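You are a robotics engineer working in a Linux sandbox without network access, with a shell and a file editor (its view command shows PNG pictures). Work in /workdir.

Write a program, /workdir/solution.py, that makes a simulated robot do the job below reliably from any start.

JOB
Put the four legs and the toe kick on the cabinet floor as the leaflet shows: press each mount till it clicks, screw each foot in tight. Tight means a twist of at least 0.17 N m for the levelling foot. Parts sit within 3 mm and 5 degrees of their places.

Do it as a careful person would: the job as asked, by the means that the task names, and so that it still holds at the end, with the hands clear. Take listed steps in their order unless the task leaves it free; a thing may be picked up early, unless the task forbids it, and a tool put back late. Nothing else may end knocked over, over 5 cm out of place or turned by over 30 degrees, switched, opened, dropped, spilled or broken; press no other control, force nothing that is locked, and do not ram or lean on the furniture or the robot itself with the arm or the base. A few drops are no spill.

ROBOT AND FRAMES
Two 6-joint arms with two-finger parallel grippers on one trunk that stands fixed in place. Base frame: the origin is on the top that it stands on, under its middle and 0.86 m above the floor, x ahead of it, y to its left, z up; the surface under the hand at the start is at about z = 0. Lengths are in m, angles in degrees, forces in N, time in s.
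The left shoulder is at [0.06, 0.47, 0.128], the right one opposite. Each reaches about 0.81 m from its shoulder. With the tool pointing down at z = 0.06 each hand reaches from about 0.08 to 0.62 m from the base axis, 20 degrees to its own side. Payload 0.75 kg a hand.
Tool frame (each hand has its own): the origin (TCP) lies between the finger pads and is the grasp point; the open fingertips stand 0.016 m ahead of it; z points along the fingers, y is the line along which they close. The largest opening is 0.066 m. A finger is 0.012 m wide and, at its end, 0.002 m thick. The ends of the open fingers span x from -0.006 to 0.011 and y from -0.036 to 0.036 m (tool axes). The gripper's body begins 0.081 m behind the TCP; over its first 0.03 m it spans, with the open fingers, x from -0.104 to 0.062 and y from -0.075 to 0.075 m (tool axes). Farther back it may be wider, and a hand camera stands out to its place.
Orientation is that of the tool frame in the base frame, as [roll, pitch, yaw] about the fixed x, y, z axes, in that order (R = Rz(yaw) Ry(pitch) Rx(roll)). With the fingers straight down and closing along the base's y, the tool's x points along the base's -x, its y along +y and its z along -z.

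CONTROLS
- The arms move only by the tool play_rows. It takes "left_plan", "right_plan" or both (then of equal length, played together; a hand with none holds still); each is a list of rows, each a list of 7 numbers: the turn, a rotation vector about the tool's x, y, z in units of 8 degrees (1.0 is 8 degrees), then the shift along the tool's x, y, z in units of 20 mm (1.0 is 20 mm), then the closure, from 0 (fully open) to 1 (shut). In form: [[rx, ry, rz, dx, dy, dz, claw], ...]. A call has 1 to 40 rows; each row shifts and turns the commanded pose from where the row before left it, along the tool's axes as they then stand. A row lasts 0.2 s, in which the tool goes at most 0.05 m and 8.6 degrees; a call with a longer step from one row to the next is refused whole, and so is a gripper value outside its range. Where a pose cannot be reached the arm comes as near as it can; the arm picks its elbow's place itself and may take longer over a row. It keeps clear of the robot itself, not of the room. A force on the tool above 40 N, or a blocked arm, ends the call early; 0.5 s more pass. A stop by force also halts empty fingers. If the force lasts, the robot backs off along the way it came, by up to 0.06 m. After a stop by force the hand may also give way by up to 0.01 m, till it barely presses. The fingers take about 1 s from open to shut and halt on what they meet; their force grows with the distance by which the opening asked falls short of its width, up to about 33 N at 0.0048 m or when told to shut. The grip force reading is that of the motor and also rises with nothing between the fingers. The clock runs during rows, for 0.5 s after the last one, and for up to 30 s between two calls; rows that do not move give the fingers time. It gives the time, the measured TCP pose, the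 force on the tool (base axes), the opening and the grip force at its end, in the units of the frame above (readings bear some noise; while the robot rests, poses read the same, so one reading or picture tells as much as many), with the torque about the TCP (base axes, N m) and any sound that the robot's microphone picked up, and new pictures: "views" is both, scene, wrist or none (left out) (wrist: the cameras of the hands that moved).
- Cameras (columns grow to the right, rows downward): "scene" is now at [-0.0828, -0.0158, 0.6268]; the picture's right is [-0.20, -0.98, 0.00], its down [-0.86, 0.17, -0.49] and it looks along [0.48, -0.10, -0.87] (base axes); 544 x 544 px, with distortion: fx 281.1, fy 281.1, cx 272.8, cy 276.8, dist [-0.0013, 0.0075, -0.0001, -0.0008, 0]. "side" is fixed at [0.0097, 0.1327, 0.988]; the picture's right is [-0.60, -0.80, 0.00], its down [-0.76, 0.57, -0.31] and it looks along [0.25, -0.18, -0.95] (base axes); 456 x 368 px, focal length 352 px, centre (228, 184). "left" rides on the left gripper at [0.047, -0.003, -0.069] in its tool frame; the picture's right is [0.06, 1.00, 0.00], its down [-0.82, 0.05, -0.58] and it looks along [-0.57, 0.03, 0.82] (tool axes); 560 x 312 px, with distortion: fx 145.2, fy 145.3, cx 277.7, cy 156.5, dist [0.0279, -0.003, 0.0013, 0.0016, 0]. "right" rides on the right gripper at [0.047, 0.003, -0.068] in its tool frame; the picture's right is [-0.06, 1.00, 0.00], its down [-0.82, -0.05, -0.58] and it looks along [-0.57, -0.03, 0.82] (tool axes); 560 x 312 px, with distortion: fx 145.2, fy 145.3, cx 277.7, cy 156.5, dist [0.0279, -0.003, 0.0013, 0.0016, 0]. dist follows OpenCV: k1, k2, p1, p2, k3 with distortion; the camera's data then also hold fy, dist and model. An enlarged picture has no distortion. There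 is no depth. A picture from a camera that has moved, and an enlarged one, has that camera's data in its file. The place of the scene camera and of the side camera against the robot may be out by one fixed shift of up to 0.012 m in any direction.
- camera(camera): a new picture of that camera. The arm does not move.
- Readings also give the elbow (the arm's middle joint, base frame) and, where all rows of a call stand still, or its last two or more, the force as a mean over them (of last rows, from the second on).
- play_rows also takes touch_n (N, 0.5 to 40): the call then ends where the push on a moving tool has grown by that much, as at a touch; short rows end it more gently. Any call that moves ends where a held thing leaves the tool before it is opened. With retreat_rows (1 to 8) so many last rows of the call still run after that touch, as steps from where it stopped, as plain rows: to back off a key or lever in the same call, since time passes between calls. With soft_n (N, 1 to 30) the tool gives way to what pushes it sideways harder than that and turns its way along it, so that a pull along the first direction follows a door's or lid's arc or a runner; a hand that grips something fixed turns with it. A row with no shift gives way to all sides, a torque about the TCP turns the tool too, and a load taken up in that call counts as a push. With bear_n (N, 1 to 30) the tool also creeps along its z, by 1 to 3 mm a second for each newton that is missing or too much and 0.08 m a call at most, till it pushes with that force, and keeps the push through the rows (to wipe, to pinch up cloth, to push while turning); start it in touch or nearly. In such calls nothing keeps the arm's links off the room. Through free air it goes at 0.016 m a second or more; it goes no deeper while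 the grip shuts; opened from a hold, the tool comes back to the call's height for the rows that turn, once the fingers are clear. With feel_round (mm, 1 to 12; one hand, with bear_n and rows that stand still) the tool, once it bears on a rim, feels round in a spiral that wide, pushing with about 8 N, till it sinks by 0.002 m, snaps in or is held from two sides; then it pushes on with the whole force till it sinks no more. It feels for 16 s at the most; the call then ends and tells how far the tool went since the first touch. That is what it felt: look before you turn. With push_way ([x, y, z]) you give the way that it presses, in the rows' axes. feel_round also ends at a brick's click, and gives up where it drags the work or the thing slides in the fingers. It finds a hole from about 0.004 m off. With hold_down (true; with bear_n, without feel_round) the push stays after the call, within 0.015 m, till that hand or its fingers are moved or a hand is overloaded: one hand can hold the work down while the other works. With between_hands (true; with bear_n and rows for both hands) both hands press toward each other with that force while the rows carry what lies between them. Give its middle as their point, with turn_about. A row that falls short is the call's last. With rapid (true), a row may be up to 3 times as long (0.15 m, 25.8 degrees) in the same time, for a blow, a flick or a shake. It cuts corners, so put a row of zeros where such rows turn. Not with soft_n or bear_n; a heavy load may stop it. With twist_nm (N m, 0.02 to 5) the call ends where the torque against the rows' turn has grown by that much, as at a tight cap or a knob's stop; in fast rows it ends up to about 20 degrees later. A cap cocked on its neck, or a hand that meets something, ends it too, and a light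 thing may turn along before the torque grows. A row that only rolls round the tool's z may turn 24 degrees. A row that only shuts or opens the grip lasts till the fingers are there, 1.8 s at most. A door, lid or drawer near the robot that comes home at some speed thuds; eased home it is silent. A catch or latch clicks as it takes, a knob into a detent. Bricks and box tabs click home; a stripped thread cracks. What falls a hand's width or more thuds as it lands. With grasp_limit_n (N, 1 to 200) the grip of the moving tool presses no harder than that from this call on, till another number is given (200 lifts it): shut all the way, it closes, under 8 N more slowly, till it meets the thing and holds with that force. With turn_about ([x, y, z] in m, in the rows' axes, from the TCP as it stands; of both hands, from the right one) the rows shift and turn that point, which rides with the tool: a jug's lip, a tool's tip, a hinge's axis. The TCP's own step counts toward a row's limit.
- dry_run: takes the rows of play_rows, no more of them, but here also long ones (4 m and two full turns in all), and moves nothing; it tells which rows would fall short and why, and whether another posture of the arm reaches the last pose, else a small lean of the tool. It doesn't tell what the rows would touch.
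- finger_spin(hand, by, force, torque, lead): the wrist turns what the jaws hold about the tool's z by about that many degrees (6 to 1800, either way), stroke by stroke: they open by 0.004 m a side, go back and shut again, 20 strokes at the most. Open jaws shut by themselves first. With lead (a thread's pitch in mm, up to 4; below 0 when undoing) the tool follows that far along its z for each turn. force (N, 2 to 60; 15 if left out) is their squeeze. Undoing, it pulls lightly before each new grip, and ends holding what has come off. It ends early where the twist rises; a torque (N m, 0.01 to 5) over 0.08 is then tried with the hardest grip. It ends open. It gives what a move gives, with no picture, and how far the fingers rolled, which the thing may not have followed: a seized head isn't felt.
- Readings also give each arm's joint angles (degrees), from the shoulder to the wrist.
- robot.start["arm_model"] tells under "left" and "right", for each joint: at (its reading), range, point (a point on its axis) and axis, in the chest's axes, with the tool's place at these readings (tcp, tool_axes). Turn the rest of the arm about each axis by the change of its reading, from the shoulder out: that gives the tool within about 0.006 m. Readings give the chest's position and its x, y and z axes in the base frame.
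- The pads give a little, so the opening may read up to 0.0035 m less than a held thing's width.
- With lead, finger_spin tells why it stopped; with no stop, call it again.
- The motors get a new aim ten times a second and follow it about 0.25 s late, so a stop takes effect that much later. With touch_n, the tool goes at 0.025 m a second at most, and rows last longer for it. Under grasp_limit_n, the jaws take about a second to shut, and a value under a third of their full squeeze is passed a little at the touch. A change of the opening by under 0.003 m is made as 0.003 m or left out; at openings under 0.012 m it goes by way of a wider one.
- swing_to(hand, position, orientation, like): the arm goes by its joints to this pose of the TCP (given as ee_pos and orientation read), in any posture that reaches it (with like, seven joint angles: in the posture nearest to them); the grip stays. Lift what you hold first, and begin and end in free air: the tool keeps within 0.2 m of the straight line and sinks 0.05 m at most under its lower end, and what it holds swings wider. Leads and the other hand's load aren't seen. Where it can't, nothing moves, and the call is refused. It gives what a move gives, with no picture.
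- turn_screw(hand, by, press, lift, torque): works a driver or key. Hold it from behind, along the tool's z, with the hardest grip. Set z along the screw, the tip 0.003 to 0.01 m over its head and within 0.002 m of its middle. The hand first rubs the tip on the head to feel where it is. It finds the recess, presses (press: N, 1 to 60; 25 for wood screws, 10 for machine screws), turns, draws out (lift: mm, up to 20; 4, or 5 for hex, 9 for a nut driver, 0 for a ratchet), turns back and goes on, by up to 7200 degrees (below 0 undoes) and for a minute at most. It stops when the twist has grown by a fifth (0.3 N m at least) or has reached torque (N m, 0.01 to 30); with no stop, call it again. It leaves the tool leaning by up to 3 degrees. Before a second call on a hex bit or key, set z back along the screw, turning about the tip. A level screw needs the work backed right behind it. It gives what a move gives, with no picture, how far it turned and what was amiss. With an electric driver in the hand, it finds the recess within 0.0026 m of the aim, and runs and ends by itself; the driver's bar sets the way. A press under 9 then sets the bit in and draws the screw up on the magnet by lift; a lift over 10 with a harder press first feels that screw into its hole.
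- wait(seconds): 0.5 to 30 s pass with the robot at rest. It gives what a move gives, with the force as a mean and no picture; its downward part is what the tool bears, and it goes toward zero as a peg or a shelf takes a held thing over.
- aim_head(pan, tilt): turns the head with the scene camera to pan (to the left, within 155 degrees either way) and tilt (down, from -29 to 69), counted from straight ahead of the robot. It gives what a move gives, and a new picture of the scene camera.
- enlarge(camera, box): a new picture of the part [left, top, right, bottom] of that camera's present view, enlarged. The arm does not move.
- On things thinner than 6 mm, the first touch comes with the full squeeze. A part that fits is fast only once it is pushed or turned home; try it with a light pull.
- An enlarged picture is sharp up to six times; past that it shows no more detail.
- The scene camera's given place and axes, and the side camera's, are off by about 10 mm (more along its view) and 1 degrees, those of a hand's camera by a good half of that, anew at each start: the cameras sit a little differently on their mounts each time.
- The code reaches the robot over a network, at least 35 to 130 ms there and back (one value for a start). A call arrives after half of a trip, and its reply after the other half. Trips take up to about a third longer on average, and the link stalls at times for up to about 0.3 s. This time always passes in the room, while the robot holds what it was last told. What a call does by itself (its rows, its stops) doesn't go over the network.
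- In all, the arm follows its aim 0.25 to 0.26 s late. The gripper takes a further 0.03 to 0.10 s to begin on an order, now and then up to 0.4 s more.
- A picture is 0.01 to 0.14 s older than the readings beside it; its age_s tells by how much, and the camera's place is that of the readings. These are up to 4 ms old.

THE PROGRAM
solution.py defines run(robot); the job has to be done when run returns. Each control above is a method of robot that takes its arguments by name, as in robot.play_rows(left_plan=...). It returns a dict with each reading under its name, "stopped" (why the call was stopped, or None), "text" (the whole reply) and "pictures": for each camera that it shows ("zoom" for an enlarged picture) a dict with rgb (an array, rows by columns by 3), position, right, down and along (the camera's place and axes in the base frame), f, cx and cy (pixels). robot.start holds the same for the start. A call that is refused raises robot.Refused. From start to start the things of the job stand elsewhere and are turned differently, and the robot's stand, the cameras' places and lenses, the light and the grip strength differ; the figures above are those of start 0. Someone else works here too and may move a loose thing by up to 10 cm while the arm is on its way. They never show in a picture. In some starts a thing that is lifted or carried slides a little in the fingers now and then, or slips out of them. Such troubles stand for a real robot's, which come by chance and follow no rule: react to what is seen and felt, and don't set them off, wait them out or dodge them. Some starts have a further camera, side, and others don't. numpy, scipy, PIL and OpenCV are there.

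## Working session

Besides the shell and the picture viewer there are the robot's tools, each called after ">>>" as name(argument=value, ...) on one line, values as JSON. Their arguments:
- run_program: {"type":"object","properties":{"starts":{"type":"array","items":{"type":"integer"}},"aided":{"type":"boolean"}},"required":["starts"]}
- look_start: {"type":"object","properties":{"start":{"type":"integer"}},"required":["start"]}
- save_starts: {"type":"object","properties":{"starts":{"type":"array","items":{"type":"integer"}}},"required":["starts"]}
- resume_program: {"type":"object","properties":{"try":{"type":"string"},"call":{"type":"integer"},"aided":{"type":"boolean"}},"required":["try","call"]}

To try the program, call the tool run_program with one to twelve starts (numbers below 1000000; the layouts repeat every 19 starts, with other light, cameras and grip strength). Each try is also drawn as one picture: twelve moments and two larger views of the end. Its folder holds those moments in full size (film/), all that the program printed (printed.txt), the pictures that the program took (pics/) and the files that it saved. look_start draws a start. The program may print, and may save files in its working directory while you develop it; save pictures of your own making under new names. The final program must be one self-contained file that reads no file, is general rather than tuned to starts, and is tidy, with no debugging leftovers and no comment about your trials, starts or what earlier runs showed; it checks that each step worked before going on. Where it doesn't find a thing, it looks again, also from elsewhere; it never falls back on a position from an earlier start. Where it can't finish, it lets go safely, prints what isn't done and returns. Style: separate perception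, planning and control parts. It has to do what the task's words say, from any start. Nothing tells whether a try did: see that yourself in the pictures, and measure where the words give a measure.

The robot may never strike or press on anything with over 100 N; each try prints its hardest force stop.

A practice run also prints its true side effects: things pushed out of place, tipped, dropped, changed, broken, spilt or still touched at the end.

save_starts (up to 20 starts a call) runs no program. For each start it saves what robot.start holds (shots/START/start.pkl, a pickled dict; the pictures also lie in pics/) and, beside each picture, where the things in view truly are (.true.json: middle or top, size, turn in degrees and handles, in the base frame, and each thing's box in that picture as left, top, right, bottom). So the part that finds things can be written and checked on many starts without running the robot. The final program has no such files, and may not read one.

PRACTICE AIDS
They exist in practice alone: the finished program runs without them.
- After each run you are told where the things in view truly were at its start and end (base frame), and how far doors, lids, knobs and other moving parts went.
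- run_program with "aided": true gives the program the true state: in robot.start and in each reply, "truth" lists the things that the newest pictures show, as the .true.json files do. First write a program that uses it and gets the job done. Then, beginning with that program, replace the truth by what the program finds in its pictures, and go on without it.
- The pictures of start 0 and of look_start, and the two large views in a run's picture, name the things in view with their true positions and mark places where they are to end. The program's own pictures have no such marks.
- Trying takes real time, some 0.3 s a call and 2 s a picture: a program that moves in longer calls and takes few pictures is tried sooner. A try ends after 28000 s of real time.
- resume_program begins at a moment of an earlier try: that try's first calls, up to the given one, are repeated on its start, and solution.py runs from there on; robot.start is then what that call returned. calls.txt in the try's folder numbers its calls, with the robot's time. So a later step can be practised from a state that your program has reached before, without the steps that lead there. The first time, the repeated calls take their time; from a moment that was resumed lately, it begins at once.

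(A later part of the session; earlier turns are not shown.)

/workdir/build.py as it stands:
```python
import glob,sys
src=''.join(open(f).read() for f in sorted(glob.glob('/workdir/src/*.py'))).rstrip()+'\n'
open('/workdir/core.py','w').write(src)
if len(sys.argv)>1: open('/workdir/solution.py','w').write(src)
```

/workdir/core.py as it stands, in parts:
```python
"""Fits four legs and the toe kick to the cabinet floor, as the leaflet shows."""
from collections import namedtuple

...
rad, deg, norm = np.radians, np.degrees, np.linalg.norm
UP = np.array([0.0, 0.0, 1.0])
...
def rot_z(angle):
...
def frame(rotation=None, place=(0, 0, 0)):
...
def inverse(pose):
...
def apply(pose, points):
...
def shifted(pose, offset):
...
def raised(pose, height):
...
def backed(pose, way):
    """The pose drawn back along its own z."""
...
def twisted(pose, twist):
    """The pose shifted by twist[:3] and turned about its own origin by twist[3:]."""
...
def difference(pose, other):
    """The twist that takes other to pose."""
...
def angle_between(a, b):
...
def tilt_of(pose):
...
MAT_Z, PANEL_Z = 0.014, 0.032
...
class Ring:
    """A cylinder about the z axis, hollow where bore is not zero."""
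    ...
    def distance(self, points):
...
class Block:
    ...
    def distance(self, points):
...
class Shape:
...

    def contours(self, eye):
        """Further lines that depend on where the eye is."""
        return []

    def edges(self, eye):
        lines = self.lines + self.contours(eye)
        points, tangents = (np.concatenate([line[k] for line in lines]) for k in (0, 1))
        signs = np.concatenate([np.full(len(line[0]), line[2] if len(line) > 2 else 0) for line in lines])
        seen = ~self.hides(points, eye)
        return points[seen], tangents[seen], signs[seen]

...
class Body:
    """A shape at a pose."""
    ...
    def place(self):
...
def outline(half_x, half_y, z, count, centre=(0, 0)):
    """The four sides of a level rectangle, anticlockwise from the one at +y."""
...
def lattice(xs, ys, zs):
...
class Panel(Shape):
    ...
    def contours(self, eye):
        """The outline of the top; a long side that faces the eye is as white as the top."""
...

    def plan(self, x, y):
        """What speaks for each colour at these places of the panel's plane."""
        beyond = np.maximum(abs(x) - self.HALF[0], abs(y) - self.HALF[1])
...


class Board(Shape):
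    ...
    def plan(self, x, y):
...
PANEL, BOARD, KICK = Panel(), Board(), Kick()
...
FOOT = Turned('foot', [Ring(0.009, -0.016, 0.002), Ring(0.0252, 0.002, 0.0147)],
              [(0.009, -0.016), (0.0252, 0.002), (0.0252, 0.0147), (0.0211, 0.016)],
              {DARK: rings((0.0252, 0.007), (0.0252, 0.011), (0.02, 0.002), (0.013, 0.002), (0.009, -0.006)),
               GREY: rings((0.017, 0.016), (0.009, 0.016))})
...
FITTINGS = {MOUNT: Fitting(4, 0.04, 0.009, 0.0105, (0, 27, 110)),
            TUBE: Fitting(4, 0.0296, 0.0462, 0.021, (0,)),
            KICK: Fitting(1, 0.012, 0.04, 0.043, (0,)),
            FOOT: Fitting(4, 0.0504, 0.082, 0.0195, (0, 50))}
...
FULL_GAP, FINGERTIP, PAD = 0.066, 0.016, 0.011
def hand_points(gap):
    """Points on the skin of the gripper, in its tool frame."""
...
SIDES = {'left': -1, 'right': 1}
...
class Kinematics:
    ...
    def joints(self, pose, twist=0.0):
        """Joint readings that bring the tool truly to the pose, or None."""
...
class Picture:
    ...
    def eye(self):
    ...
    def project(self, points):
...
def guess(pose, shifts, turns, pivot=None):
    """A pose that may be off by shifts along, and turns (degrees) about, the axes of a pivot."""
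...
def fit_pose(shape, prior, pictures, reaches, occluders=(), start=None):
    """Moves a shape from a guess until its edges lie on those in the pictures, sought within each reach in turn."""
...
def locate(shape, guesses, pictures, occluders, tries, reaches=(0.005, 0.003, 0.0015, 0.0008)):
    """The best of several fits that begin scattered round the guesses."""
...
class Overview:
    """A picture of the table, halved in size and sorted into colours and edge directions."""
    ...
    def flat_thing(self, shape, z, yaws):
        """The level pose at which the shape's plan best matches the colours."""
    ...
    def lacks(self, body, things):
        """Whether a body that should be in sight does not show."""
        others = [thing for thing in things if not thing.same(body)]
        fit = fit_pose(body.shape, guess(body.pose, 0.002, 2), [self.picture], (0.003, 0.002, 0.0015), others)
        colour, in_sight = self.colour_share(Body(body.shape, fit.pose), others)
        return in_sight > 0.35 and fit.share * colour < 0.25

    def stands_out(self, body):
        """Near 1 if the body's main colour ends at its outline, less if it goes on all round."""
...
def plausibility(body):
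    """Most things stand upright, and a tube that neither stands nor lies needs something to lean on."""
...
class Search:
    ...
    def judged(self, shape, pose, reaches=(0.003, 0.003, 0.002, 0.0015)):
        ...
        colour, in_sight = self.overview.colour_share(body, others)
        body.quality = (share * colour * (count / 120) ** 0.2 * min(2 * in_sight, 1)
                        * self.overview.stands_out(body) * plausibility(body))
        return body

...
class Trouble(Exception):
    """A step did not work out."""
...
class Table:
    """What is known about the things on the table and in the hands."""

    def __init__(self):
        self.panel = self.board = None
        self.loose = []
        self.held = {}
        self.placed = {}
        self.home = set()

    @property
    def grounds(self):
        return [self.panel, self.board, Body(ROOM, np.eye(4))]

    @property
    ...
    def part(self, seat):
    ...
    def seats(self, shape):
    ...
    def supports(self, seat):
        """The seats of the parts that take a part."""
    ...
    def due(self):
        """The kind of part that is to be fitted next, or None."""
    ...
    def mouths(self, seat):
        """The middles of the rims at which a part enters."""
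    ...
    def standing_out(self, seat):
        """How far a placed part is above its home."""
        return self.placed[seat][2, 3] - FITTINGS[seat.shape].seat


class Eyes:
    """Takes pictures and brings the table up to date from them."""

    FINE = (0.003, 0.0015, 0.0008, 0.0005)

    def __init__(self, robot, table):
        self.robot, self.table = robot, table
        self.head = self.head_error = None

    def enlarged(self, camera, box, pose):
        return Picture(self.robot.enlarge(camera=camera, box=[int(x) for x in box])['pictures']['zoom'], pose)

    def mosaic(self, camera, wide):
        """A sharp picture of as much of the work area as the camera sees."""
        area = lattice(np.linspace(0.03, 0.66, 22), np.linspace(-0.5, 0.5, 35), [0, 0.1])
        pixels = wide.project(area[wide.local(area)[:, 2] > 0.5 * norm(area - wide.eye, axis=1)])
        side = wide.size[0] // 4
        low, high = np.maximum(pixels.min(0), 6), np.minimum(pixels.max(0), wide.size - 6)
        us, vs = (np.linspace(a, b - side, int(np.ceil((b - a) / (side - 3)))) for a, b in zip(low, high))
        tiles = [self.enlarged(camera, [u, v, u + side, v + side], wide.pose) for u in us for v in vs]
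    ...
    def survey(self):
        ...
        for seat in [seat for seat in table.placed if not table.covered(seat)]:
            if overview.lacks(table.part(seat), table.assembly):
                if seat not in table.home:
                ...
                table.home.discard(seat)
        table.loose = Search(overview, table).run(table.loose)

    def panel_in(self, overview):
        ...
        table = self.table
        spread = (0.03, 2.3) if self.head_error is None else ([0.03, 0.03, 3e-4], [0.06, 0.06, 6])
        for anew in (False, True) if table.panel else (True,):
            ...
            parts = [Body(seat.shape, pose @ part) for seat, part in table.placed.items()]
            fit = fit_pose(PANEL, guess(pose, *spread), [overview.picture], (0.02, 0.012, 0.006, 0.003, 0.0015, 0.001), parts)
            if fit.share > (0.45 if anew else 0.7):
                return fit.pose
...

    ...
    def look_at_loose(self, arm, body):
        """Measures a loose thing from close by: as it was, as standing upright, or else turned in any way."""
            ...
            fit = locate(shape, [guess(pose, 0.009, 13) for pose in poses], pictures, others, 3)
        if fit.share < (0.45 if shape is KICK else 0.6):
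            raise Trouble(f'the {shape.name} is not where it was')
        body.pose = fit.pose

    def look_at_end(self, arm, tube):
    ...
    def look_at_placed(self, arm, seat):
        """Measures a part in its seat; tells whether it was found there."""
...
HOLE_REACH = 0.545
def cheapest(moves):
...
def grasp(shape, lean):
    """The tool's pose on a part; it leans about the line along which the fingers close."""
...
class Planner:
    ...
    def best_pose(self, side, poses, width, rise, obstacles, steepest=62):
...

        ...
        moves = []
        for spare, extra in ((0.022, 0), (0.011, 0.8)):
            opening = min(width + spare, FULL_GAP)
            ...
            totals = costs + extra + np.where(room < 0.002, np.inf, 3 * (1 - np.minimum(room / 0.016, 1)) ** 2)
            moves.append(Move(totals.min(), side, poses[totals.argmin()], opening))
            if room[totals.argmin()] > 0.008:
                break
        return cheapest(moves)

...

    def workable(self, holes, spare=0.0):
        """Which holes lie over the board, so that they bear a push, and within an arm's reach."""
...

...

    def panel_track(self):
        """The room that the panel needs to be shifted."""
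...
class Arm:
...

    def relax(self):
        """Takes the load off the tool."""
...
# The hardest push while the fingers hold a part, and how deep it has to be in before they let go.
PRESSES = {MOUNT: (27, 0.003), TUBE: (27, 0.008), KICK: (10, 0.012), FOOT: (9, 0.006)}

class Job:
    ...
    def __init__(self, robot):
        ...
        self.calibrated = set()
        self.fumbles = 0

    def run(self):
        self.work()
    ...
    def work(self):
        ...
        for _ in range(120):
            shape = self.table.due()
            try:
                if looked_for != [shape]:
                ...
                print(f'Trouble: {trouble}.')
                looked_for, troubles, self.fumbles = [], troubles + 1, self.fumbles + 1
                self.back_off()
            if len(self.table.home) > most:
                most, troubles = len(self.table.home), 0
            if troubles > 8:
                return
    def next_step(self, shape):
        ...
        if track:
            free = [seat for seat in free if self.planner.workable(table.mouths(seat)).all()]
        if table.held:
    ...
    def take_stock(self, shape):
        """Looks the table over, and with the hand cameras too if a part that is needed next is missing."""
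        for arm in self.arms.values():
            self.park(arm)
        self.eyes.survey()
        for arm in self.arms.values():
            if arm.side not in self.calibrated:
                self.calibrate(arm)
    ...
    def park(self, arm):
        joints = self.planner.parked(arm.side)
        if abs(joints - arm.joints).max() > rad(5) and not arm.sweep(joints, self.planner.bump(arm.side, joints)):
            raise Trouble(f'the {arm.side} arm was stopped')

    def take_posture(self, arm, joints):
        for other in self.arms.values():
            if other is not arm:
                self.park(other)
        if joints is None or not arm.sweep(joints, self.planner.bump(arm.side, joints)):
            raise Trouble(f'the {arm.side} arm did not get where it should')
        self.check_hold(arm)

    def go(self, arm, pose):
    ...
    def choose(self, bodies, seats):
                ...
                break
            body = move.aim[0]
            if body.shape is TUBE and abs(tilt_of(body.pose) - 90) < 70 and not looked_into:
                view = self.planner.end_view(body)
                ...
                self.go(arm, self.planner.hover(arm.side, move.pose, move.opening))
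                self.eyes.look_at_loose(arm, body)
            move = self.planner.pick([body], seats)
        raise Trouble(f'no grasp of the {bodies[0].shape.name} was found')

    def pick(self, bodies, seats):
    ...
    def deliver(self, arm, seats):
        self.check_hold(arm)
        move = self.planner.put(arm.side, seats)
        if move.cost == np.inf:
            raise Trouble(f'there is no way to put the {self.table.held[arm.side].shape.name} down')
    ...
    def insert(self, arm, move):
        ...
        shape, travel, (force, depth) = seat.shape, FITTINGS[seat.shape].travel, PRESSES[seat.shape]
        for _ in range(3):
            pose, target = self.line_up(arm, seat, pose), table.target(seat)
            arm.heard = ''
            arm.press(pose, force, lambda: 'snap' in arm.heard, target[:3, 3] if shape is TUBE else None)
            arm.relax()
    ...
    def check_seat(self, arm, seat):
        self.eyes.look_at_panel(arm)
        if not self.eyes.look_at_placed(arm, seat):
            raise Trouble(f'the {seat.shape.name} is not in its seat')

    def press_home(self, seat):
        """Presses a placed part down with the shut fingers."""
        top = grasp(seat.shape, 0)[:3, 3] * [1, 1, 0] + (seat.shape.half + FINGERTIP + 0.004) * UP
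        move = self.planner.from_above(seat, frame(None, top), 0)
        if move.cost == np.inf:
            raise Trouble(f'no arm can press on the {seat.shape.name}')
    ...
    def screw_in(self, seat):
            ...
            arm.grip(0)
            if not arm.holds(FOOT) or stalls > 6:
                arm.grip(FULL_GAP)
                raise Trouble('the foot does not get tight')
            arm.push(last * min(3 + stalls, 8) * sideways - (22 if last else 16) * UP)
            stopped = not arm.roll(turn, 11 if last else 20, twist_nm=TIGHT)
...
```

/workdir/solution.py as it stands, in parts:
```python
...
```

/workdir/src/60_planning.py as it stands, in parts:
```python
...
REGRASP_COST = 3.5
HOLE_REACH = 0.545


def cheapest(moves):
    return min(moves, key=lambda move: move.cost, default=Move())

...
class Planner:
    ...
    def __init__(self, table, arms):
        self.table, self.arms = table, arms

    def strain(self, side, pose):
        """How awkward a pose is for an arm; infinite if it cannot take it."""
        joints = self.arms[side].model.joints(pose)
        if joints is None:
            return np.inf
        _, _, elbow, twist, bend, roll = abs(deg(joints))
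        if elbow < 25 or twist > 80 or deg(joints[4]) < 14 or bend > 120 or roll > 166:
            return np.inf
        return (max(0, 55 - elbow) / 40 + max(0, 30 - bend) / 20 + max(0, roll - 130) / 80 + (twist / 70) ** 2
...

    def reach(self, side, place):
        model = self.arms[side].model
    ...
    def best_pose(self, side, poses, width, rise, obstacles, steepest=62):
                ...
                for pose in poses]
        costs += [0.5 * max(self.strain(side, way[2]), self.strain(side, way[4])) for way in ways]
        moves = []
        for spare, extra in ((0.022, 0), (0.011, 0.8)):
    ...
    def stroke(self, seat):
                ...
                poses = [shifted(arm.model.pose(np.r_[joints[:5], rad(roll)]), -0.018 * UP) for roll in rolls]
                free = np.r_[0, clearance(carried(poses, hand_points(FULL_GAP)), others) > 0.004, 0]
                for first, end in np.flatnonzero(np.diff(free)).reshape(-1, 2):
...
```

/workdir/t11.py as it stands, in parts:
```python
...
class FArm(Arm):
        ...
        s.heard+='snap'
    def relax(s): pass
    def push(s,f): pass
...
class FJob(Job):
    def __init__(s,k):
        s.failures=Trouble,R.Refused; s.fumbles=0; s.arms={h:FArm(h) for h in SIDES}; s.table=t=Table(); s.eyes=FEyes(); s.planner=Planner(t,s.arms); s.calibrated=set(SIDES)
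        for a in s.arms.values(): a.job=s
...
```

```bash
cd /workdir; export OMP_NUM_THREADS=1; cp -r src src_029; cat ed.py; python - <<'E'
from ed import *
between('20','    def contours(self, eye):\n        """The outline of the top;','    def plan(self, x, y):\n        """What speaks','''    def contours(self, eye):
        """The outline. A long side that faces the eye is as white as the top, a short one is shaded."""
        lines = []
        for k, (points, tangents) in enumerate(self.sides):
            facing = (eye - points[0]) @ np.cross(tangents[0], UP) > 0
            lines += [(points, tangents, -1)] * bool(k % 2 or not facing)
            lines += [(points - 0.0175 * UP, tangents, -1)] * bool(facing)
        return lines

''')
sub('55','''            fit = fit_pose(PANEL, guess(pose, *spread), [overview.picture], (0.02, 0.012, 0.006, 0.003, 0.0015, 0.001), parts)
''','''            fit = locate(PANEL, [guess(pose, *spread)], [overview.picture], parts, 8,
                         (0.02, 0.012, 0.006, 0.003, 0.0015, 0.001))
''')
sub('55','''spread = (0.03, 2.3) if self.head_error is None else ([0.03, 0.03, 3e-4], [0.06, 0.06, 6])''','''spread = (0.012, 1.5) if self.head_error is None else ([0.012, 0.012, 3e-4], [0.06, 0.06, 4])''')
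sub('55','''        self.home = set()

''','''        self.home = set()
        self.doubted = set()
        self.unseen = Counter()
        self.ghosts = []

''')
sub('10','from collections import namedtuple','from collections import Counter, namedtuple')
sub('55','''    """What is known about the things on the table and in the hands."""
''','''    """What is known about the things on the table and in the hands.

    Placed parts are kept in the panel's frame. Doubted ones were missed by the head camera, unseen ones by a
    hand camera. Ghosts are loose things that turned out not to be there."""
''')
sub('55','''        return self.placed[seat][2, 3] - FITTINGS[seat.shape].seat
''','''        return self.placed[seat][2, 3] - FITTINGS[seat.shape].seat

    def review(self, seat, lacking):
        """Has a part that the head camera misses checked again, and forgets one that the hands have missed too."""
        if self.unseen[seat] >= (1 if lacking else 3):
            del self.placed[seat], self.unseen[seat]
            self.home.discard(seat)
        elif lacking and seat not in self.doubted:
            self.doubted.add(seat)
            self.home.discard(seat)

    def adopt(self, body):
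        """Takes a loose part that stands in a free seat as placed; tells whether it does."""
        for seat in self.seats(body.shape):
            if seat not in self.placed and all(below in self.placed for below in self.supports(seat)):
                miss = difference(body.pose, self.target(seat))
                if norm(miss[:2]) < 0.004 and miss[2] < FITTINGS[seat.shape].travel - 0.003 and tilt_of(body.pose) < 8:
                    self.placed[seat] = inverse(self.panel.pose) @ body.pose
                    self.loose.remove(body)
                    return True
        return False
''')
between('55','            if overview.lacks(table.part(seat), table.assembly):','        table.loose = Search','''            table.review(seat, overview.lacks(table.part(seat), table.assembly))
''')
sub('50','''        fit = fit_pose(body.shape, guess(body.pose, 0.002, 2), [self.picture], (0.003, 0.002, 0.0015), others)
''','''        fit = locate(body.shape, [guess(body.pose, 0.0025, 1.5)], [self.picture], others, 10, (0.003, 0.002, 0.0015))
''')
sub('50','''        body.quality = (share * colour * (count / 120) ** 0.2 * min(2 * in_sight, 1)
                        * self.overview.stands_out(body) * plausibility(body))
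''','''        ghosts = sum(ghost.shape is shape and norm(ghost.place - body.place) < 0.02 for ghost in self.table.ghosts)
        body.quality = (share * colour * (count / 120) ** 0.2 * min(2 * in_sight, 1)
                        * self.overview.stands_out(body) * plausibility(body) * 0.8 ** ghosts)
''')
sub('55','''        if fit.share < (0.45 if shape is KICK else 0.6):
            raise Trouble(f'the {shape.name} is not where it was')
''','''        if fit.share < (0.45 if shape is KICK else 0.6):
            self.table.ghosts.append(body)
            raise Trouble(f'the {shape.name} is not where it was')
''')
# planner
sub('60','''        self.table, self.arms = table, arms

''','''        self.table, self.arms = table, arms
        self.failed = []

''')
sub('60','''            return np.inf
        return (max(0, 55''','''            return np.inf
        if elbow > 135 and PEDESTAL.distance(apply(pose, HAND_POINTS) - self.arms[side].model.shoulder).min() < 0:
            return np.inf
        return (max(0, 55''')
sub('60','''    def reach(self, side, place):''','''    def caution(self, side, pose):
        """A cost for being like the moves that have failed."""
        return sum(np.exp(-(norm(pose[:3, 3] - move.pose[:3, 3]) / 0.05) ** 2)
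                   * (0.4 + 1.2 * (move.side == side) * (pose[:3, 1] @ move.pose[:3, 1]) ** 4
                      * np.exp(-(angle_between(pose[:3, 2], move.pose[:3, 2]) / 20) ** 2)) for move in self.failed)

    def reach(self, side, place):''')
sub('60','''        costs += [0.5 * max(self.strain(side, way[2]), self.strain(side, way[4])) for way in ways]
''','''        costs += [0.5 * max(self.strain(side, way[2]), self.strain(side, way[4])) + self.caution(side, way[0])
                  for way in ways]
''')
sub('60','HOLE_REACH = 0.545\n','''HOLE_REACH = 0.545
# The room round its own shoulder that an arm keeps its hand out of.
PEDESTAL = Ring(0.112, -0.2, 0.06)
HAND_POINTS = hand_points(FULL_GAP)
''')
import re
s=open('src/60_planning.py').read().replace('hand_points(FULL_GAP)','HAND_POINTS').replace('HAND_POINTS = HAND_POINTS','HAND_POINTS = hand_points(FULL_GAP)'); open('src/60_planning.py','w').write(s)
# arm
sub('70','''    def relax(self):''','''    def wriggle(self, goal):
        """Sinks to a pose in small circles and turns, so that a close fit finds its way in."""
        height, path = self.pose[2, 3] - goal[2, 3], []
        for share in np.linspace(0, 1, 38):
            size, angle = min(1, 8 * share, 8 * (1 - share)), 10 * np.pi * share
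            path.append(self.model.joints(twisted(goal, np.array([
                0.0013 * size * np.cos(angle), 0.0013 * size * np.sin(angle), height * (1 - share),
                0, 0, rad(0.6) * size * np.sin(0.6 * angle)]))))
        if all(joints is not None for joints in path):
            self.follow(path)

    def relax(self):''')
# job
sub('80','TUBE: (27, 0.008)','TUBE: (27, 0.004)')
sub('80','''        self.fumbles = 0

    def run''','''        self.attempt = Move()
        self.fumbles = 0

    def run''')
sub('80','''            shape = self.table.due()
            try:''','''            shape, self.attempt = self.table.due(), Move()
            try:''')
sub('80','''self.fumbles + 1
                self.back_off()''','''self.fumbles + 1
                self.planner.failed += [self.attempt] * bool(self.attempt.side)
                self.back_off()''')
sub('80','''                most, troubles = len(self.table.home), 0
''','''                most, troubles, self.planner.failed = len(self.table.home), 0, []
''')
sub('80','''        if joints is None or not arm.sweep(joints, self.planner.bump(arm.side, joints)):
            raise Trouble(f'the {arm.side} arm did not get where it should')
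        self.check_hold(arm)
''','''        arrived = joints is not None and arm.sweep(joints, self.planner.bump(arm.side, joints))
        self.check_hold(arm)
        if not arrived:
            raise Trouble(f'the {arm.side} arm did not get where it should')
''')
sub('80','''        joints = self.planner.parked(arm.side)
        if abs(joints - arm.joints).max() > rad(5) and not arm.sweep(joints, self.planner.bump(arm.side, joints)):
            raise Trouble(f'the {arm.side} arm was stopped')

    def take_posture(self, arm, joints):
        for other in self.arms.values():
            if other is not arm:
                self.park(other)
        arrived''','''        joints = self.planner.parked(arm.side)
        if abs(joints - arm.joints).max() > rad(5):
            self.sweep(arm, joints)

    def take_posture(self, arm, joints):
        for other in self.arms.values():
            if other is not arm:
                self.park(other)
        self.sweep(arm, joints)

    def sweep(self, arm, joints):
        arrived''')
sub('80','''            body = move.aim[0]
''','''            body, self.attempt = move.aim[0], move
''')
sub('80','''                self.eyes.look_at_loose(arm, body)
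            move =''','''                self.eyes.look_at_loose(arm, body)
                if self.table.adopt(body):
                    raise Trouble(f'the {body.shape.name} is in a seat already')
            move =''')
sub('80','''        move = self.planner.put(arm.side, seats)
''','''        move = self.attempt = self.planner.put(arm.side, seats)
''')
sub('80','''        for _ in range(3):
            pose, target = self.line_up(arm, seat, pose), table.target(seat)
            arm.heard = ''
''','''        for again in range(3):
            pose, target = self.line_up(arm, seat, pose), table.target(seat)
            arm.heard = ''
            if shape is KICK or again:
                arm.wriggle(raised(pose, travel - (0.006 if shape is KICK else 0.003)))
''')
sub('80','''        if not self.eyes.look_at_placed(arm, seat):
            raise Trouble(f'the {seat.shape.name} is not in its seat')
''','''        if not self.eyes.look_at_placed(arm, seat):
            self.table.unseen[seat] += 1
            raise Trouble(f'the {seat.shape.name} is not in its seat')
        del self.table.unseen[seat]
''')
sub('80','''        move = self.planner.from_above(seat, frame(None, top), 0)
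''','''        move = self.attempt = self.planner.from_above(seat, frame(None, top), 0)
''')
sub('80','stalls > 6:','stalls > 8:')
sub('80','last * min(3 + stalls, 8) * sideways','last * min(5 + 1.3 * stalls, 9) * sideways')
sub('80','''        for arm in self.arms.values():
            if arm.pose[2, 3] < 0.2:
''','''        for arm in self.arms.values():
            with suppress(Trouble):
                self.check_hold(arm)
            if arm.pose[2, 3] < 0.2:
''')
sub('10','from collections import Counter, namedtuple\n','from collections import Counter, namedtuple\nfrom contextlib import suppress\n')
E
python build.py; sed -i "s/s.failures=Trouble,R.Refused; s.fumbles=0;/s.failures=Trouble,R.Refused; s.fumbles=0; s.attempt=Move();/; s/    def relax(s): pass/    def relax(s): pass\n    def wriggle(s,g): pass/" t11.py; python t11.py 13 4 9 | cut -c1-700
```

```text
def sub(f,a,b):
    import glob
    f=glob.glob('/workdir/src/%s*'%f)[0] if len(f)==2 else f
    s=open(f).read(); assert s.count(a)==1,(f,a,s.count(a)); open(f,'w').write(s.replace(a,b))
def between(f,a,b,new):
    import glob
    f=glob.glob('/workdir/src/%s*'%f)[0] if len(f)==2 else f
    s=open(f).read(); assert s.count(a)==1,(a,s.count(a)); i=s.index(a); j=s.index(b,i+1) if b else len(s); open(f,'w').write(s[:i]+new+s[j:])
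13 views [7, 7] shift None
   m:r1.1/0°(1.4s) >2/0° m:r1.0/17°(1.0s) >0/10° m:l1.3/2°(0.9s) >3/0° m:l2.9/8°(0.3s) >1/40° t:l0.5/0°(0.3s) >3/0° t:l0.2/0°(0.1s) >1/0° t:r0.6/0°(0.4s) >2/0° t:r2.3/40°(0.5s) >0/30° toe k:l5.7/10°(1.7s) DOWN0° toe k:l3.1/10°(0.2s) >0/10° f:l0.7/1°(0.8s) >1/0° Sl330 f:l0.6/8°(0.6s) >3/0° Sl330 f:r0.8/4°(0.6s) >2/0° Sr330 f:r1.2/5°(0.3s) >0/0° Sr330
   cpu 27 move 389 [] 
4 views [7, 7] shift None
   m:r1.0/0°(1.2s) >2/0° m:r1.0/0°(1.0s) >0/0° m:l1.4/5°(0.9s) >3/10° m:l1.5/9°(0.5s) >1/10° t:l0.5/0°(0.3s) >3/0° t:l0.2/0°(0.1s) >1/0° t:r0.5/0°(0.1s) >2/0° t:r0.2/0°(0.1s) >0/0° toe k:l2.8/19°(0.1s) >0/20° f:l0.7/0°(0.5s) >1/0° Sl330 f:r0.7/5°(0.3s) >0/0° Sr330 f:r0.7/0°(0.2s) >2/0° Sr330 f:Noneinf/0°(1.3s) f:Noneinf/0°(1.3s) f:Noneinf/0°(1.4s) f:Noneinf/0°(1.3s) f:Noneinf/0°(1.3s) f:Noneinf/0°(1.3s) f:Noneinf/0°(1.3s) f:Noneinf/0°(1.3s) f:Noneinf/0°(1.3s)
   cpu 38 move 318 ['Trouble: no grasp of the foot was found.', 'Trouble: no grasp of the foot was found.'] ['Trouble: no grasp of the foot was found.', 'Trouble: no grasp of the foot was found.', 'foot: 1 not fitted']
9 views [7, 7] shift [0.14 0.14 0.  ]
   m:l0.9/0°(1.0s) >3/0° m:r1.0/0°(0.7s) >1/0° t:r7.3/40°(1.4s) DOWN0° t:r5.5/20°(1.0s) DOWN0° f:Noneinf/0°(1.4s) f:Noneinf/0°(1.4s) f:Noneinf/0°(1.5s) f:Noneinf/0°(1.4s) f:Noneinf/0°(1.4s) f:Noneinf/0°(1.4s) f:Noneinf/0°(1.4s) f:Noneinf/0°(1.4s) f:Noneinf/0°(1.5s)
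   cpu 38 move 102 ['Trouble: no grasp of the foot was found.', 'Trouble: no grasp of the foot was found.'] ['tube: 4 not fitted', 'toe kick: 1 not fitted', 'foot: 4 not fitted']
```

```bash
cd /workdir; export OMP_NUM_THREADS=1; python - <<'E'
from dev import *
ims=[]
for k,p in mosaics():
    if k in (4,9,6):
        T=alltruth(k)
        for t in T:
            if 'foot' in t['name'] and t['tilt']>15:
                print(k,t['centre'],t['tilt'],t['yaw'])
                u,v=p.project(np.array(t['centre'])).astype(int); im=p.rgb[max(0,v-110):v+110,max(0,u-130):u+130]; ims.append(cv2.resize((255*(im/255.)**.7).astype(np.uint8),(520,440),interpolation=cv2.INTER_CUBIC))
        print([ (t['name'],t['centre'],t['yaw']) for t in T if 'board' in t['name'] or 'door' in t['name'] or 'leaflet' in t['name']])
tile(ims,3)
E
```

```text
4 [0.465, 0.33, 0.017] 49 128.0
[('bored cabinet door', [0.325, 0.6, 0.01], -90.0), ('plinth legs kit board', [0.335, 0.01, 0.018], -90.0), ('plinth legs leaflet', [0.633, -0.014, 0.133], -91.0)]
6 [0.452, 0.338, 0.017] 50 -4.0
6 [0.506, -0.282, 0.017] 50 16.0
[('bored cabinet door', [0.325, 0.6, 0.01], -90.0), ('plinth legs kit board', [0.323, 0.006, 0.018], -92.0), ('plinth legs leaflet', [0.624, 0.01, 0.133], -90.0)]
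9 [0.499, 0.386, 0.017] 50 138.0
[('bored cabinet door', [0.375, 0.65, 0.01], -90.0), ('plinth legs kit board', [0.385, 0.06, 0.018], -90.0), ('plinth legs leaflet', [0.685, 0.06, 0.133], -90.0)]
```

View /workdir/view/a.png

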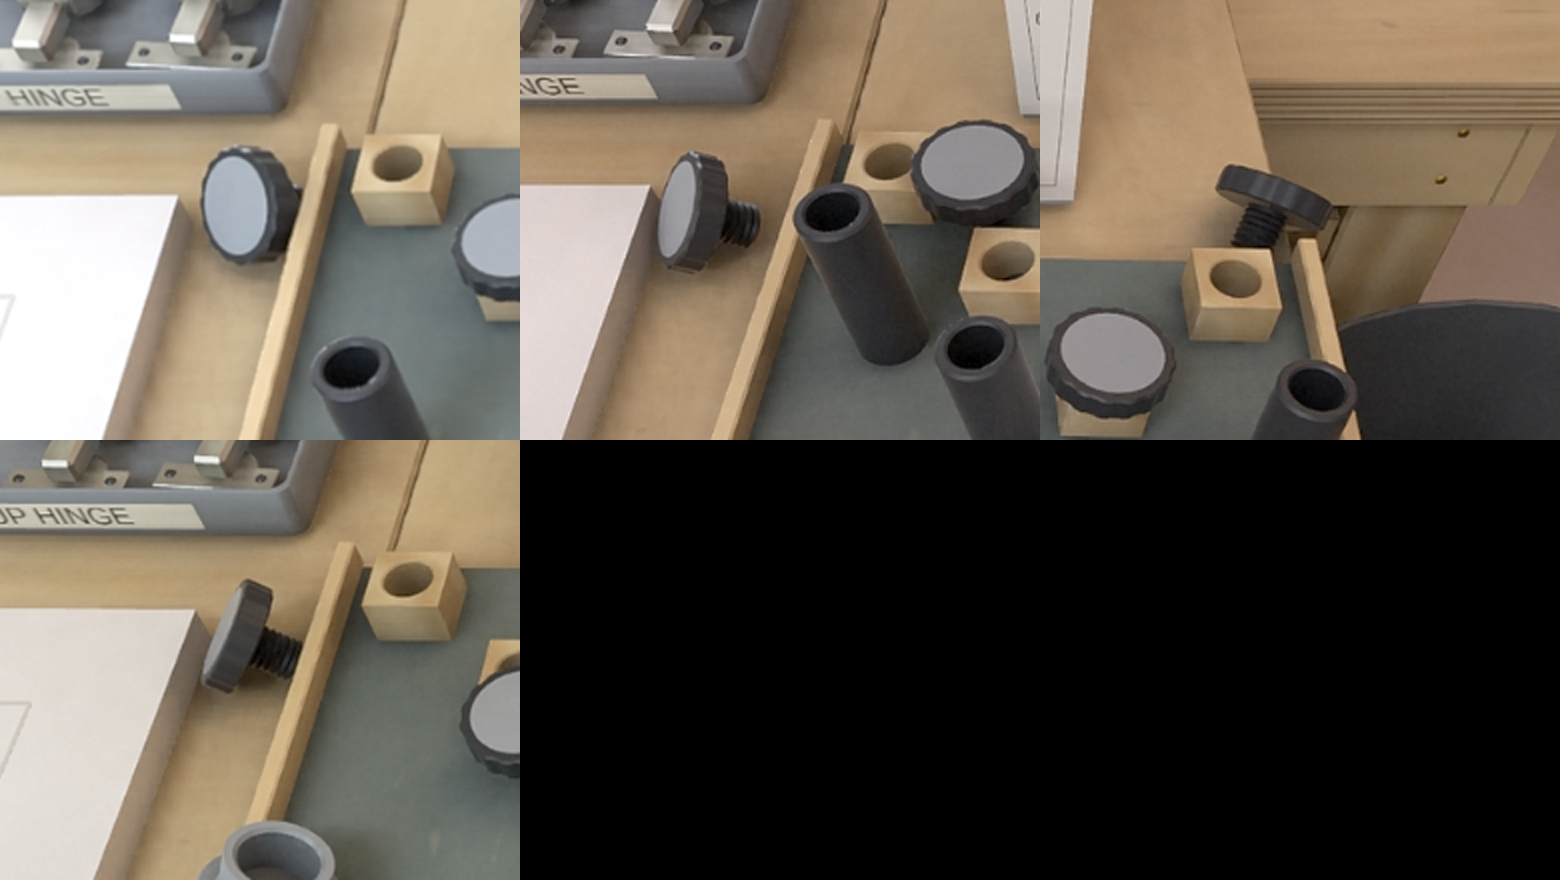

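```bash
cd /workdir; export OMP_NUM_THREADS=1; cat > t15.py <<'E'
from t11 import *
for k in (4,9,6):
    j=FJob(k); P=j.planner; t=j.table
    b=[b for b in t.loose if b.shape is FOOT and tilt_of(b.pose)>30 and b.place[1]>.3][0]
    print(k,b.place*1000,b.axis,'self clear',clearance(b.points,[o for o in t.everything if o is not b])*1000, apply(inverse(t.board.pose),b.place))
    obs=[o for o in t.everything if o is not b]
    def best(holds,opening):
        R=[]
        for tag,h in holds:
            for a in range(0,360,5):
                p=b.pose@frame(rot_z(rad(a)))@h
                if tilt_of(p)>118 and np.isfinite(P.strain('left',p)):
                    R.append((round(clearance(carried([p,backed(p,.015),backed(p,.035)],hand_points(opening)),obs).min()*1000,1),tag,a,round(180-tilt_of(p))))
        return sorted(R)[::-1][:3]
    for sh in (0,.003):
        for op in (.0614,.056): print('  dia',sh,op,best([(l,backed(grasp(FOOT,l),sh)) for l in range(-140,141,10)],op))
    for r in (.02,.018):
      for op in (.026,.022):
        H=[(s,backed(frame(np.array([[0,0,-1],[s,0,0],[0,-s,0]])*[1,1,1]@np.eye(3),[r,0,.0087]),PAD)) for s in (1,-1)]
        print('  pinch',r,op,best(H,op),np.linalg.det(H[0][1][:3,:3]))
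E
python t15.py
```

```text
4 views [7, 7] shift None
4 [464.83 330.68  17.51] [-0.59  0.45  0.66] self clear 0.0 [0.13 0.32 0.  ]
  dia 0 0.0614 [(np.float64(-0.0), 30, 120, 39), (np.float64(-0.3), 30, 135, 31), (np.float64(-1.1), 40, 160, 14)]
  dia 0 0.056 [(np.float64(0.5), 20, 155, 30), (np.float64(0.4), 30, 135, 31), (np.float64(0.4), 10, 170, 38)]
  dia 0.003 0.0614 [(np.float64(0.2), 10, 165, 39), (np.float64(0.1), 30, 120, 39), (np.float64(-0.2), 40, 110, 46)]
  dia 0.003 0.056 [(np.float64(1.5), 10, 170, 38), (np.float64(1.1), 20, 155, 30), (np.float64(1.0), 10, 165, 39)]
  pinch 0.02 0.026 [(np.float64(0.6), -1, 180, 42), (np.float64(-0.3), 1, 165, 43), (np.float64(-1.1), 1, 170, 42)] 1.0
  pinch 0.02 0.022 [(np.float64(0.9), 1, 165, 43), (np.float64(-0.3), -1, 180, 42), (np.float64(-0.4), 1, 160, 44)] 1.0
  pinch 0.018 0.026 [(np.float64(-0.1), -1, 180, 42), (np.float64(-1.3), 1, 170, 42), (np.float64(-1.3), -1, 170, 42)] 1.0
  pinch 0.018 0.022 [(np.float64(-0.4), 1, 165, 43), (np.float64(-0.8), -1, 165, 43), (np.float64(-0.9), 1, 180, 42)] 1.0
9 views [7, 7] shift [0.14 0.14 0.  ]
9 [497.82 386.78  17.43] [-0.04  0.74  0.67] self clear 0.0 [0.12 0.33 0.  ]
  dia 0 0.0614 [(np.float64(14.5), -40, 5, 8), (np.float64(14.3), -50, 5, 3), (np.float64(13.6), -50, 0, 6)]
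  dia 0 0.056 [(np.float64(14.6), -40, 5, 8), (np.float64(14.4), -50, 5, 3), (np.float64(13.9), -50, 0, 6)]
  dia 0.003 0.0614 [(np.float64(15.7), -50, 0, 6), (np.float64(15.1), -40, 5, 8), (np.float64(14.6), -40, 0, 9)]
  dia 0.003 0.056 [(np.float64(15.8), -50, 0, 6), (np.float64(15.2), -40, 5, 8), (np.float64(14.7), -40, 0, 9)]
  pinch 0.02 0.026 [(np.float64(-1.2), 1, 210, 47), (np.float64(-1.7), -1, 155, 52), (np.float64(-1.8), -1, 160, 49)] 1.0
  pinch 0.02 0.022 [(np.float64(-1.2), 1, 155, 52), (np.float64(-1.7), 1, 205, 45), (np.float64(-1.7), 1, 200, 44)] 1.0
  pinch 0.018 0.026 [(np.float64(-1.8), 1, 155, 52), (np.float64(-1.9), 1, 160, 49), (np.float64(-2.1), 1, 200, 44)] 1.0
  pinch 0.018 0.022 [(np.float64(-1.6), 1, 185, 42), (np.float64(-1.6), -1, 150, 54), (np.float64(-1.7), 1, 165, 47)] 1.0
6 views [7, 7] shift None
6 [452.8  337.81  17.79] [-0.18  0.74  0.65] self clear -7.065405913395106 [0.12 0.34 0.  ]
  dia 0 0.0614 [(np.float64(8.4), -50, 340, 13), (np.float64(8.2), -40, 345, 12), (np.float64(8.2), -60, 340, 17)]
  dia 0 0.056 [(np.float64(8.4), -60, 335, 20), (np.float64(7.8), -40, 340, 15), (np.float64(7.6), -30, 345, 21)]
  dia 0.003 0.0614 [(np.float64(10.8), -60, 340, 17), (np.float64(9.8), -50, 340, 13), (np.float64(9.2), -60, 335, 20)]
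  dia 0.003 0.056 [(np.float64(10.2), -60, 340, 17), (np.float64(9.6), -50, 340, 13), (np.float64(9.1), -60, 335, 20)]
  pinch 0.02 0.026 [(np.float64(2.5), -1, 185, 41), (np.float64(2.4), 1, 180, 41), (np.float64(2.3), 1, 175, 41)] 1.0
  pinch 0.02 0.022 [(np.float64(3.8), -1, 185, 41), (np.float64(3.7), 1, 180, 41), (np.float64(3.6), 1, 175, 41)] 1.0
  pinch 0.018 0.026 [(np.float64(2.4), 1, 190, 43), (np.float64(2.2), 1, 195, 44), (np.float64(1.5), 1, 200, 46)] 1.0
  pinch 0.018 0.022 [(np.float64(3.7), 1, 195, 44), (np.float64(3.7), 1, 190, 43), (np.float64(2.4), 1, 185, 41)] 1.0
```

```bash
cd /workdir; export OMP_NUM_THREADS=1; python - <<'E'
from ed import *
between('60','        for spare, extra in ((0.022, 0), (0.011, 0.8)):','            moves.append(Move(totals.min()','''        for spare, extra, least in ((0.022, 0, 0.002), (0.011, 0.8, 0.002), (0.007, 3, -0.001)):
            opening = min(width + spare, FULL_GAP)
            room = clearance(carried(ways, hand_points(opening)), obstacles).min(1)
            totals = costs + extra + np.where(room < least, np.inf, 3 * (1 - np.minimum(room / 0.016, 1)) ** 2)
''')
sub('60','''            if room[totals.argmin()] > 0.008:
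                break''','''            if cheapest(moves).cost < costs.min() + (0.8 if not extra else 3):
                break''')
E
python build.py; python t11.py 4 | cut -c1-600;  python - <<'E'
from t11 import *
for k,p in mosaics():
    if k==9:
        j=FJob(9); t=j.table; Tp=t.panel.pose
        O=Overview(p); G=O.flat_thing(PANEL,PANEL_Z,rad(np.arange(0,360,3))); F=fit_pose(PANEL,guess(G,.03,2.3),[p],(.02,.012,.006,.003,.0015,.001)).pose; p.pose=Tp@inverse(F)@p.pose
        im=overlay(p,[t.panel,t.board,Body(PANEL,shifted(Tp,[.14,.14,0]))]+t.loose,scale=1); Image.fromarray(im).save('view/a.png')
        print(apply(Tp,PANEL.HOLES),[(b.shape.name,b.place.round(3),round(tilt_of(b.pose))) for b in t.loose])
E
```

```text
4 views [7, 7] shift None
   m:r1.0/0°(1.3s) >2/0° m:r1.0/0°(1.0s) >0/0° m:l1.4/5°(1.0s) >3/10° m:l1.5/9°(0.5s) >1/10° t:l0.5/0°(0.3s) >3/0° t:l0.2/0°(0.2s) >1/0° t:r0.5/0°(0.2s) >2/0° t:r0.2/0°(0.1s) >0/0° toe k:l2.8/19°(0.1s) >0/20° f:l0.7/0°(0.6s) >1/0° Sl330 f:r0.7/5°(0.4s) >0/0° Sr330 f:r0.7/0°(0.2s) >2/0° Sr330 f:l8.5/24°(2.0s) >3/30° Sl330
   cpu 23 move 360 [] 
9 views [7, 7] shift [0.14 0.14 0.  ]
[[ 0.11 -0.01  0.03]
 [ 0.31 -0.02  0.03]
 [ 0.12  0.11  0.03]
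 [ 0.32  0.1   0.03]] [('toe kick', array([0.5 , 0.06, 0.05]), 1), ('tube', array([0.44, 0.11, 0.05]), 0), ('tube', array([0.41, 0.04, 0.05]), 0), ('tube', array([ 0.52, -0.13,  0.05]), 0), ('mount', array([ 0.22, -0.19,  0.03]), 0), ('mount', array([0.26, 0.21, 0.03]), 0), ('foot', array([0.44, 0.25, 0.03]), 6), ('mount', array([ 0.41, -0.21,  0.04]), 28), ('foot', array([ 0.42, -0.11,  0.03]), 1), ('foot', array([ 0.53, -0.2 ,  0.03]), 1), ('mount', array([0.35, 0.34, 0.04]), 28), ('foot', array([0.5 , 0.39, 0.02]), 48), ('tube', array([0.59, 0.24, 0.04]), 141)]
```

View /workdir/view/a.png

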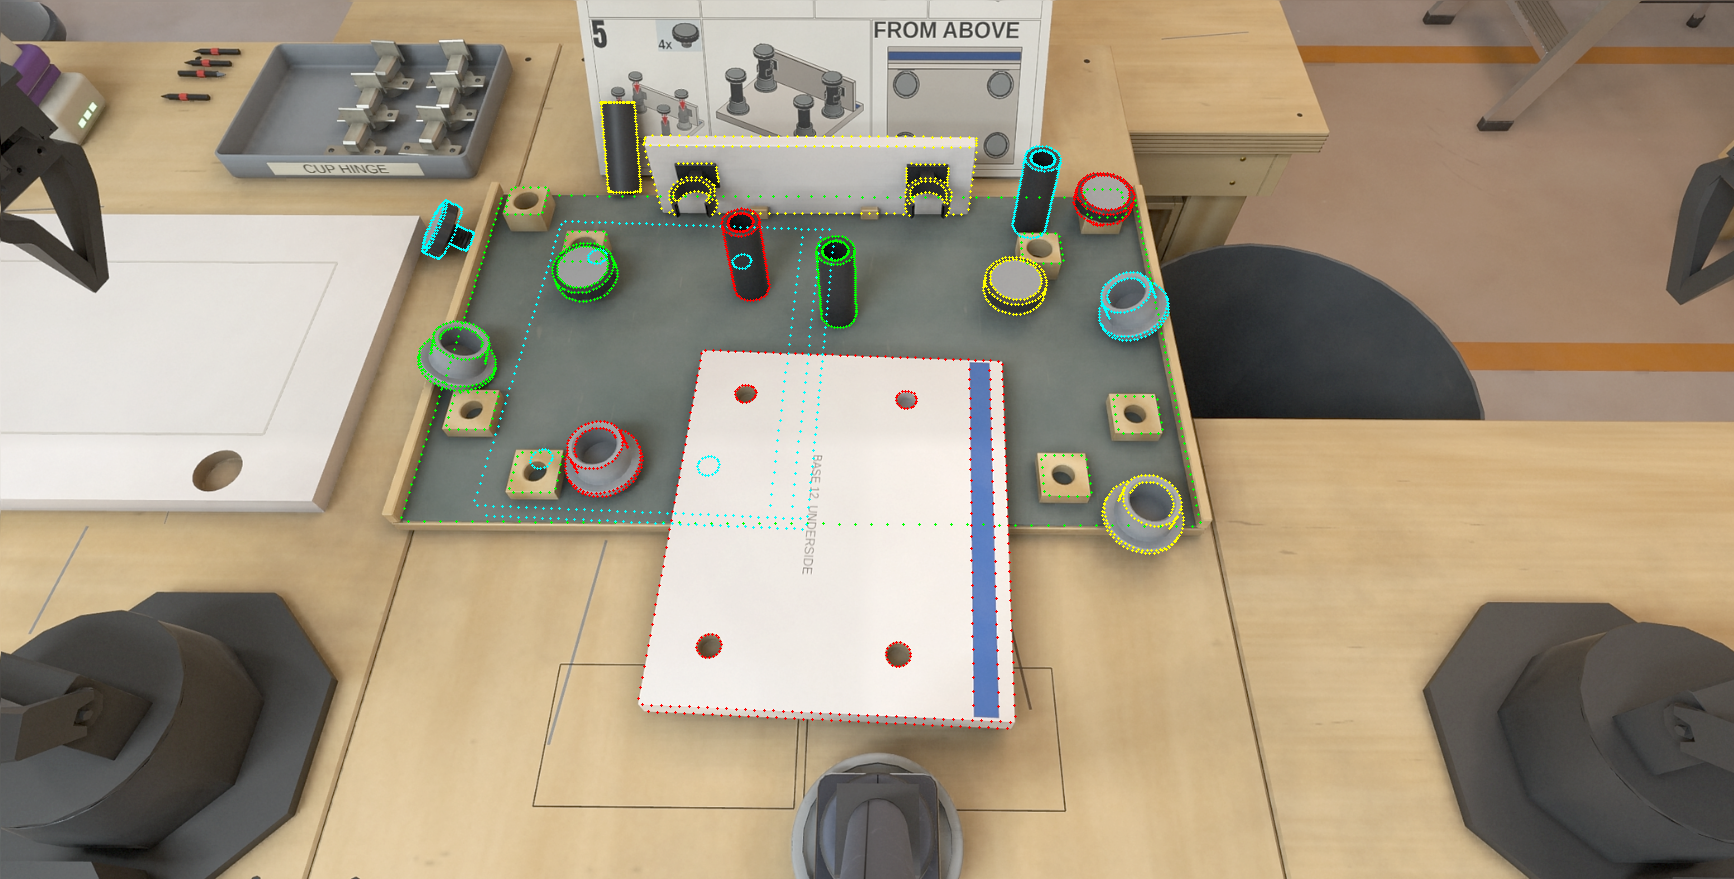

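```bash
cd /workdir; export OMP_NUM_THREADS=1; python - <<'E'
from ed import *
between('60','    def workable(self, holes, spare=0.0):','    def panel_track','''    def margins(self, holes):
        """By how much each hole is near enough to the board to bear a push, and within an arm's reach."""
        inside = BOARD.HALF - abs(apply(inverse(self.table.board.pose), holes)[..., :2])
        return np.minimum(inside.min(-1) + OVERHANG, HOLE_REACH - np.min([self.reach(side, holes) for side in SIDES], 0))

    def panel_shift(self):
        """A short shift of the panel after which all holes can be worked at, or None if none is needed or will do."""
        table = self.table
        holes = apply(table.panel.pose, PANEL.HOLES)
        if self.margins(holes).min() > 0:
            return None
        spots = lattice(*(np.arange(-half, half, 0.004) for half in BOARD.HALF), [0.006])
        posts = np.concatenate([apply(table.board.pose, spots[BOARD.distance(spots) < 0.001])]
                               + [body.points for body in table.loose if body.shape is KICK])
        posts[:, 2] = PANEL_Z - 0.009
        shifts = lattice(*[np.arange(-0.2, 0.2, 0.002)] * 2, [0])
        margins = self.margins(holes + shifts[:, None]).min(1)
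        merits = np.minimum(margins, 0.025) - 0.1 * norm(shifts, axis=1)
        for k in np.argsort(-merits):
            if margins[k] > 0 and all(table.panel.distance(posts - share * shifts[k]).min() > 0.004 * share
                                      for share in (1, 0.7, 0.4)):
                return shifts[k]
        return None

''')
sub('60','HOLE_REACH = 0.545\n','HOLE_REACH, OVERHANG = 0.548, 0.01\n')
sub('80','self.planner.workable(table.mouths(seat)).all()','self.planner.margins(table.mouths(seat)).min() > 0')
E
python build.py; python - <<'E'
from t11 import *
for k in range(19):
    j=FJob(k); P=j.planner; H=apply(j.table.panel.pose,PANEL.HOLES); t0=time.time(); s=P.panel_shift(); print('   ',P.margins(H)*1000, None if s is None else P.margins(H+s)*1000,'%.1f'%(time.time()-t0))
E
python t11.py 9 | cut -c1-900
```

```text
0 views [7, 7] shift None
    [154.84  11.55  57.64  57.56] None 0.0
1 views [7, 7] shift [0.04 0.01 0.  ]
    [-18.56  64.98 -18.87  44.33] [25.42 32.16 25.11 25.1 ] 0.0
2 views [7, 7] shift None
    [84.13 24.19 57.29 57.4 ] None 0.0
3 views [7, 7] shift None
    [ 37.04 132.94  57.58  57.56] None 0.0
4 views [7, 7] shift None
    [78.34 94.37 57.47 57.29] None 0.0
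5 views [7, 7] shift None
    [ 50.41  26.05 100.95 102.49] None 0.0
6 views [7, 7] shift None
    [90.18 96.6  57.32 57.46] None 0.0
7 views [7, 7] shift None
    [43.6  60.48 57.35 57.43] None 0.0
8 views [7, 7] shift None
    [ 42.9  136.47  57.59  57.7 ] None 0.0
9 views [7, 7] shift [0.1  0.08 0.  ]
    [-89.28  31.49 -84.48 100.16] [ 9.    8.55 13.8  92.31] 0.2
10 views [7, 7] shift None
    [ 24.15  25.15 121.45  27.66] None 0.0
11 views [7, 7] shift None
    [ 37.04 132.94  57.76  57.74] None 0.0
12 views [7, 7] shift None
    [79.07 98.29 57.76 57.79] None 0.0
13 views [7, 7] shift None
    [78.34 94.37 57.15 57.37] None 0.0
14 views [7, 7] shift None
    [76.79 91.14 57.51 57.47] None 0.0
15 views [7, 7] shift None
    [117.8   53.76  57.54  57.49] None 0.0
16 views [7, 7] shift None
    [37.67 94.1  57.62 57.5 ] None 0.0
17 views [7, 7] shift [-0.02  0.04  0.  ]
    [118.26 -15.8   57.41  46.  ] [108.12  25.11  37.42  37.44] 0.0
18 views [7, 7] shift None
    [  0.5  108.98  57.81  57.75] None 0.0
9 views [7, 7] shift [0.1  0.08 0.  ]
   m:l0.9/0°(1.4s) >3/0° m:r1.0/0°(1.1s) >1/0° t:l4.1/0°(0.6s) DOWN0° t:l4.7/9°(0.9s) DOWN0° f:l6.1/15°(3.0s) DOWN0° SHIFT m:r1.6/17°(1.2s) >0/10° m:l1.9/27°(0.7s) >2/0° t:l0.5/0°(0.2s) >2/0° t:l0.3/0°(0.2s) >3/0° t:r1.1/9°(0.4s) >0/10° t:Noneinf/0°(0.3s) t:Noneinf/0°(0.3s) t:Noneinf/0°(0.3s) t:Noneinf/0°(0.3s) t:Noneinf/0°(0.3s) t:Noneinf/0°(0.4s) t:Noneinf/0°(0.4s) t:Noneinf/0°(0.4s) t:Noneinf/0°(0.4s)
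   cpu 39 move 258 ['Trouble: no grasp of the tube was found.', 'Trouble: no grasp of the tube was found.'] ['tube: 1 not fitted', 'toe kick: 1 not fitted', 'foot: 4 not fitted']
```

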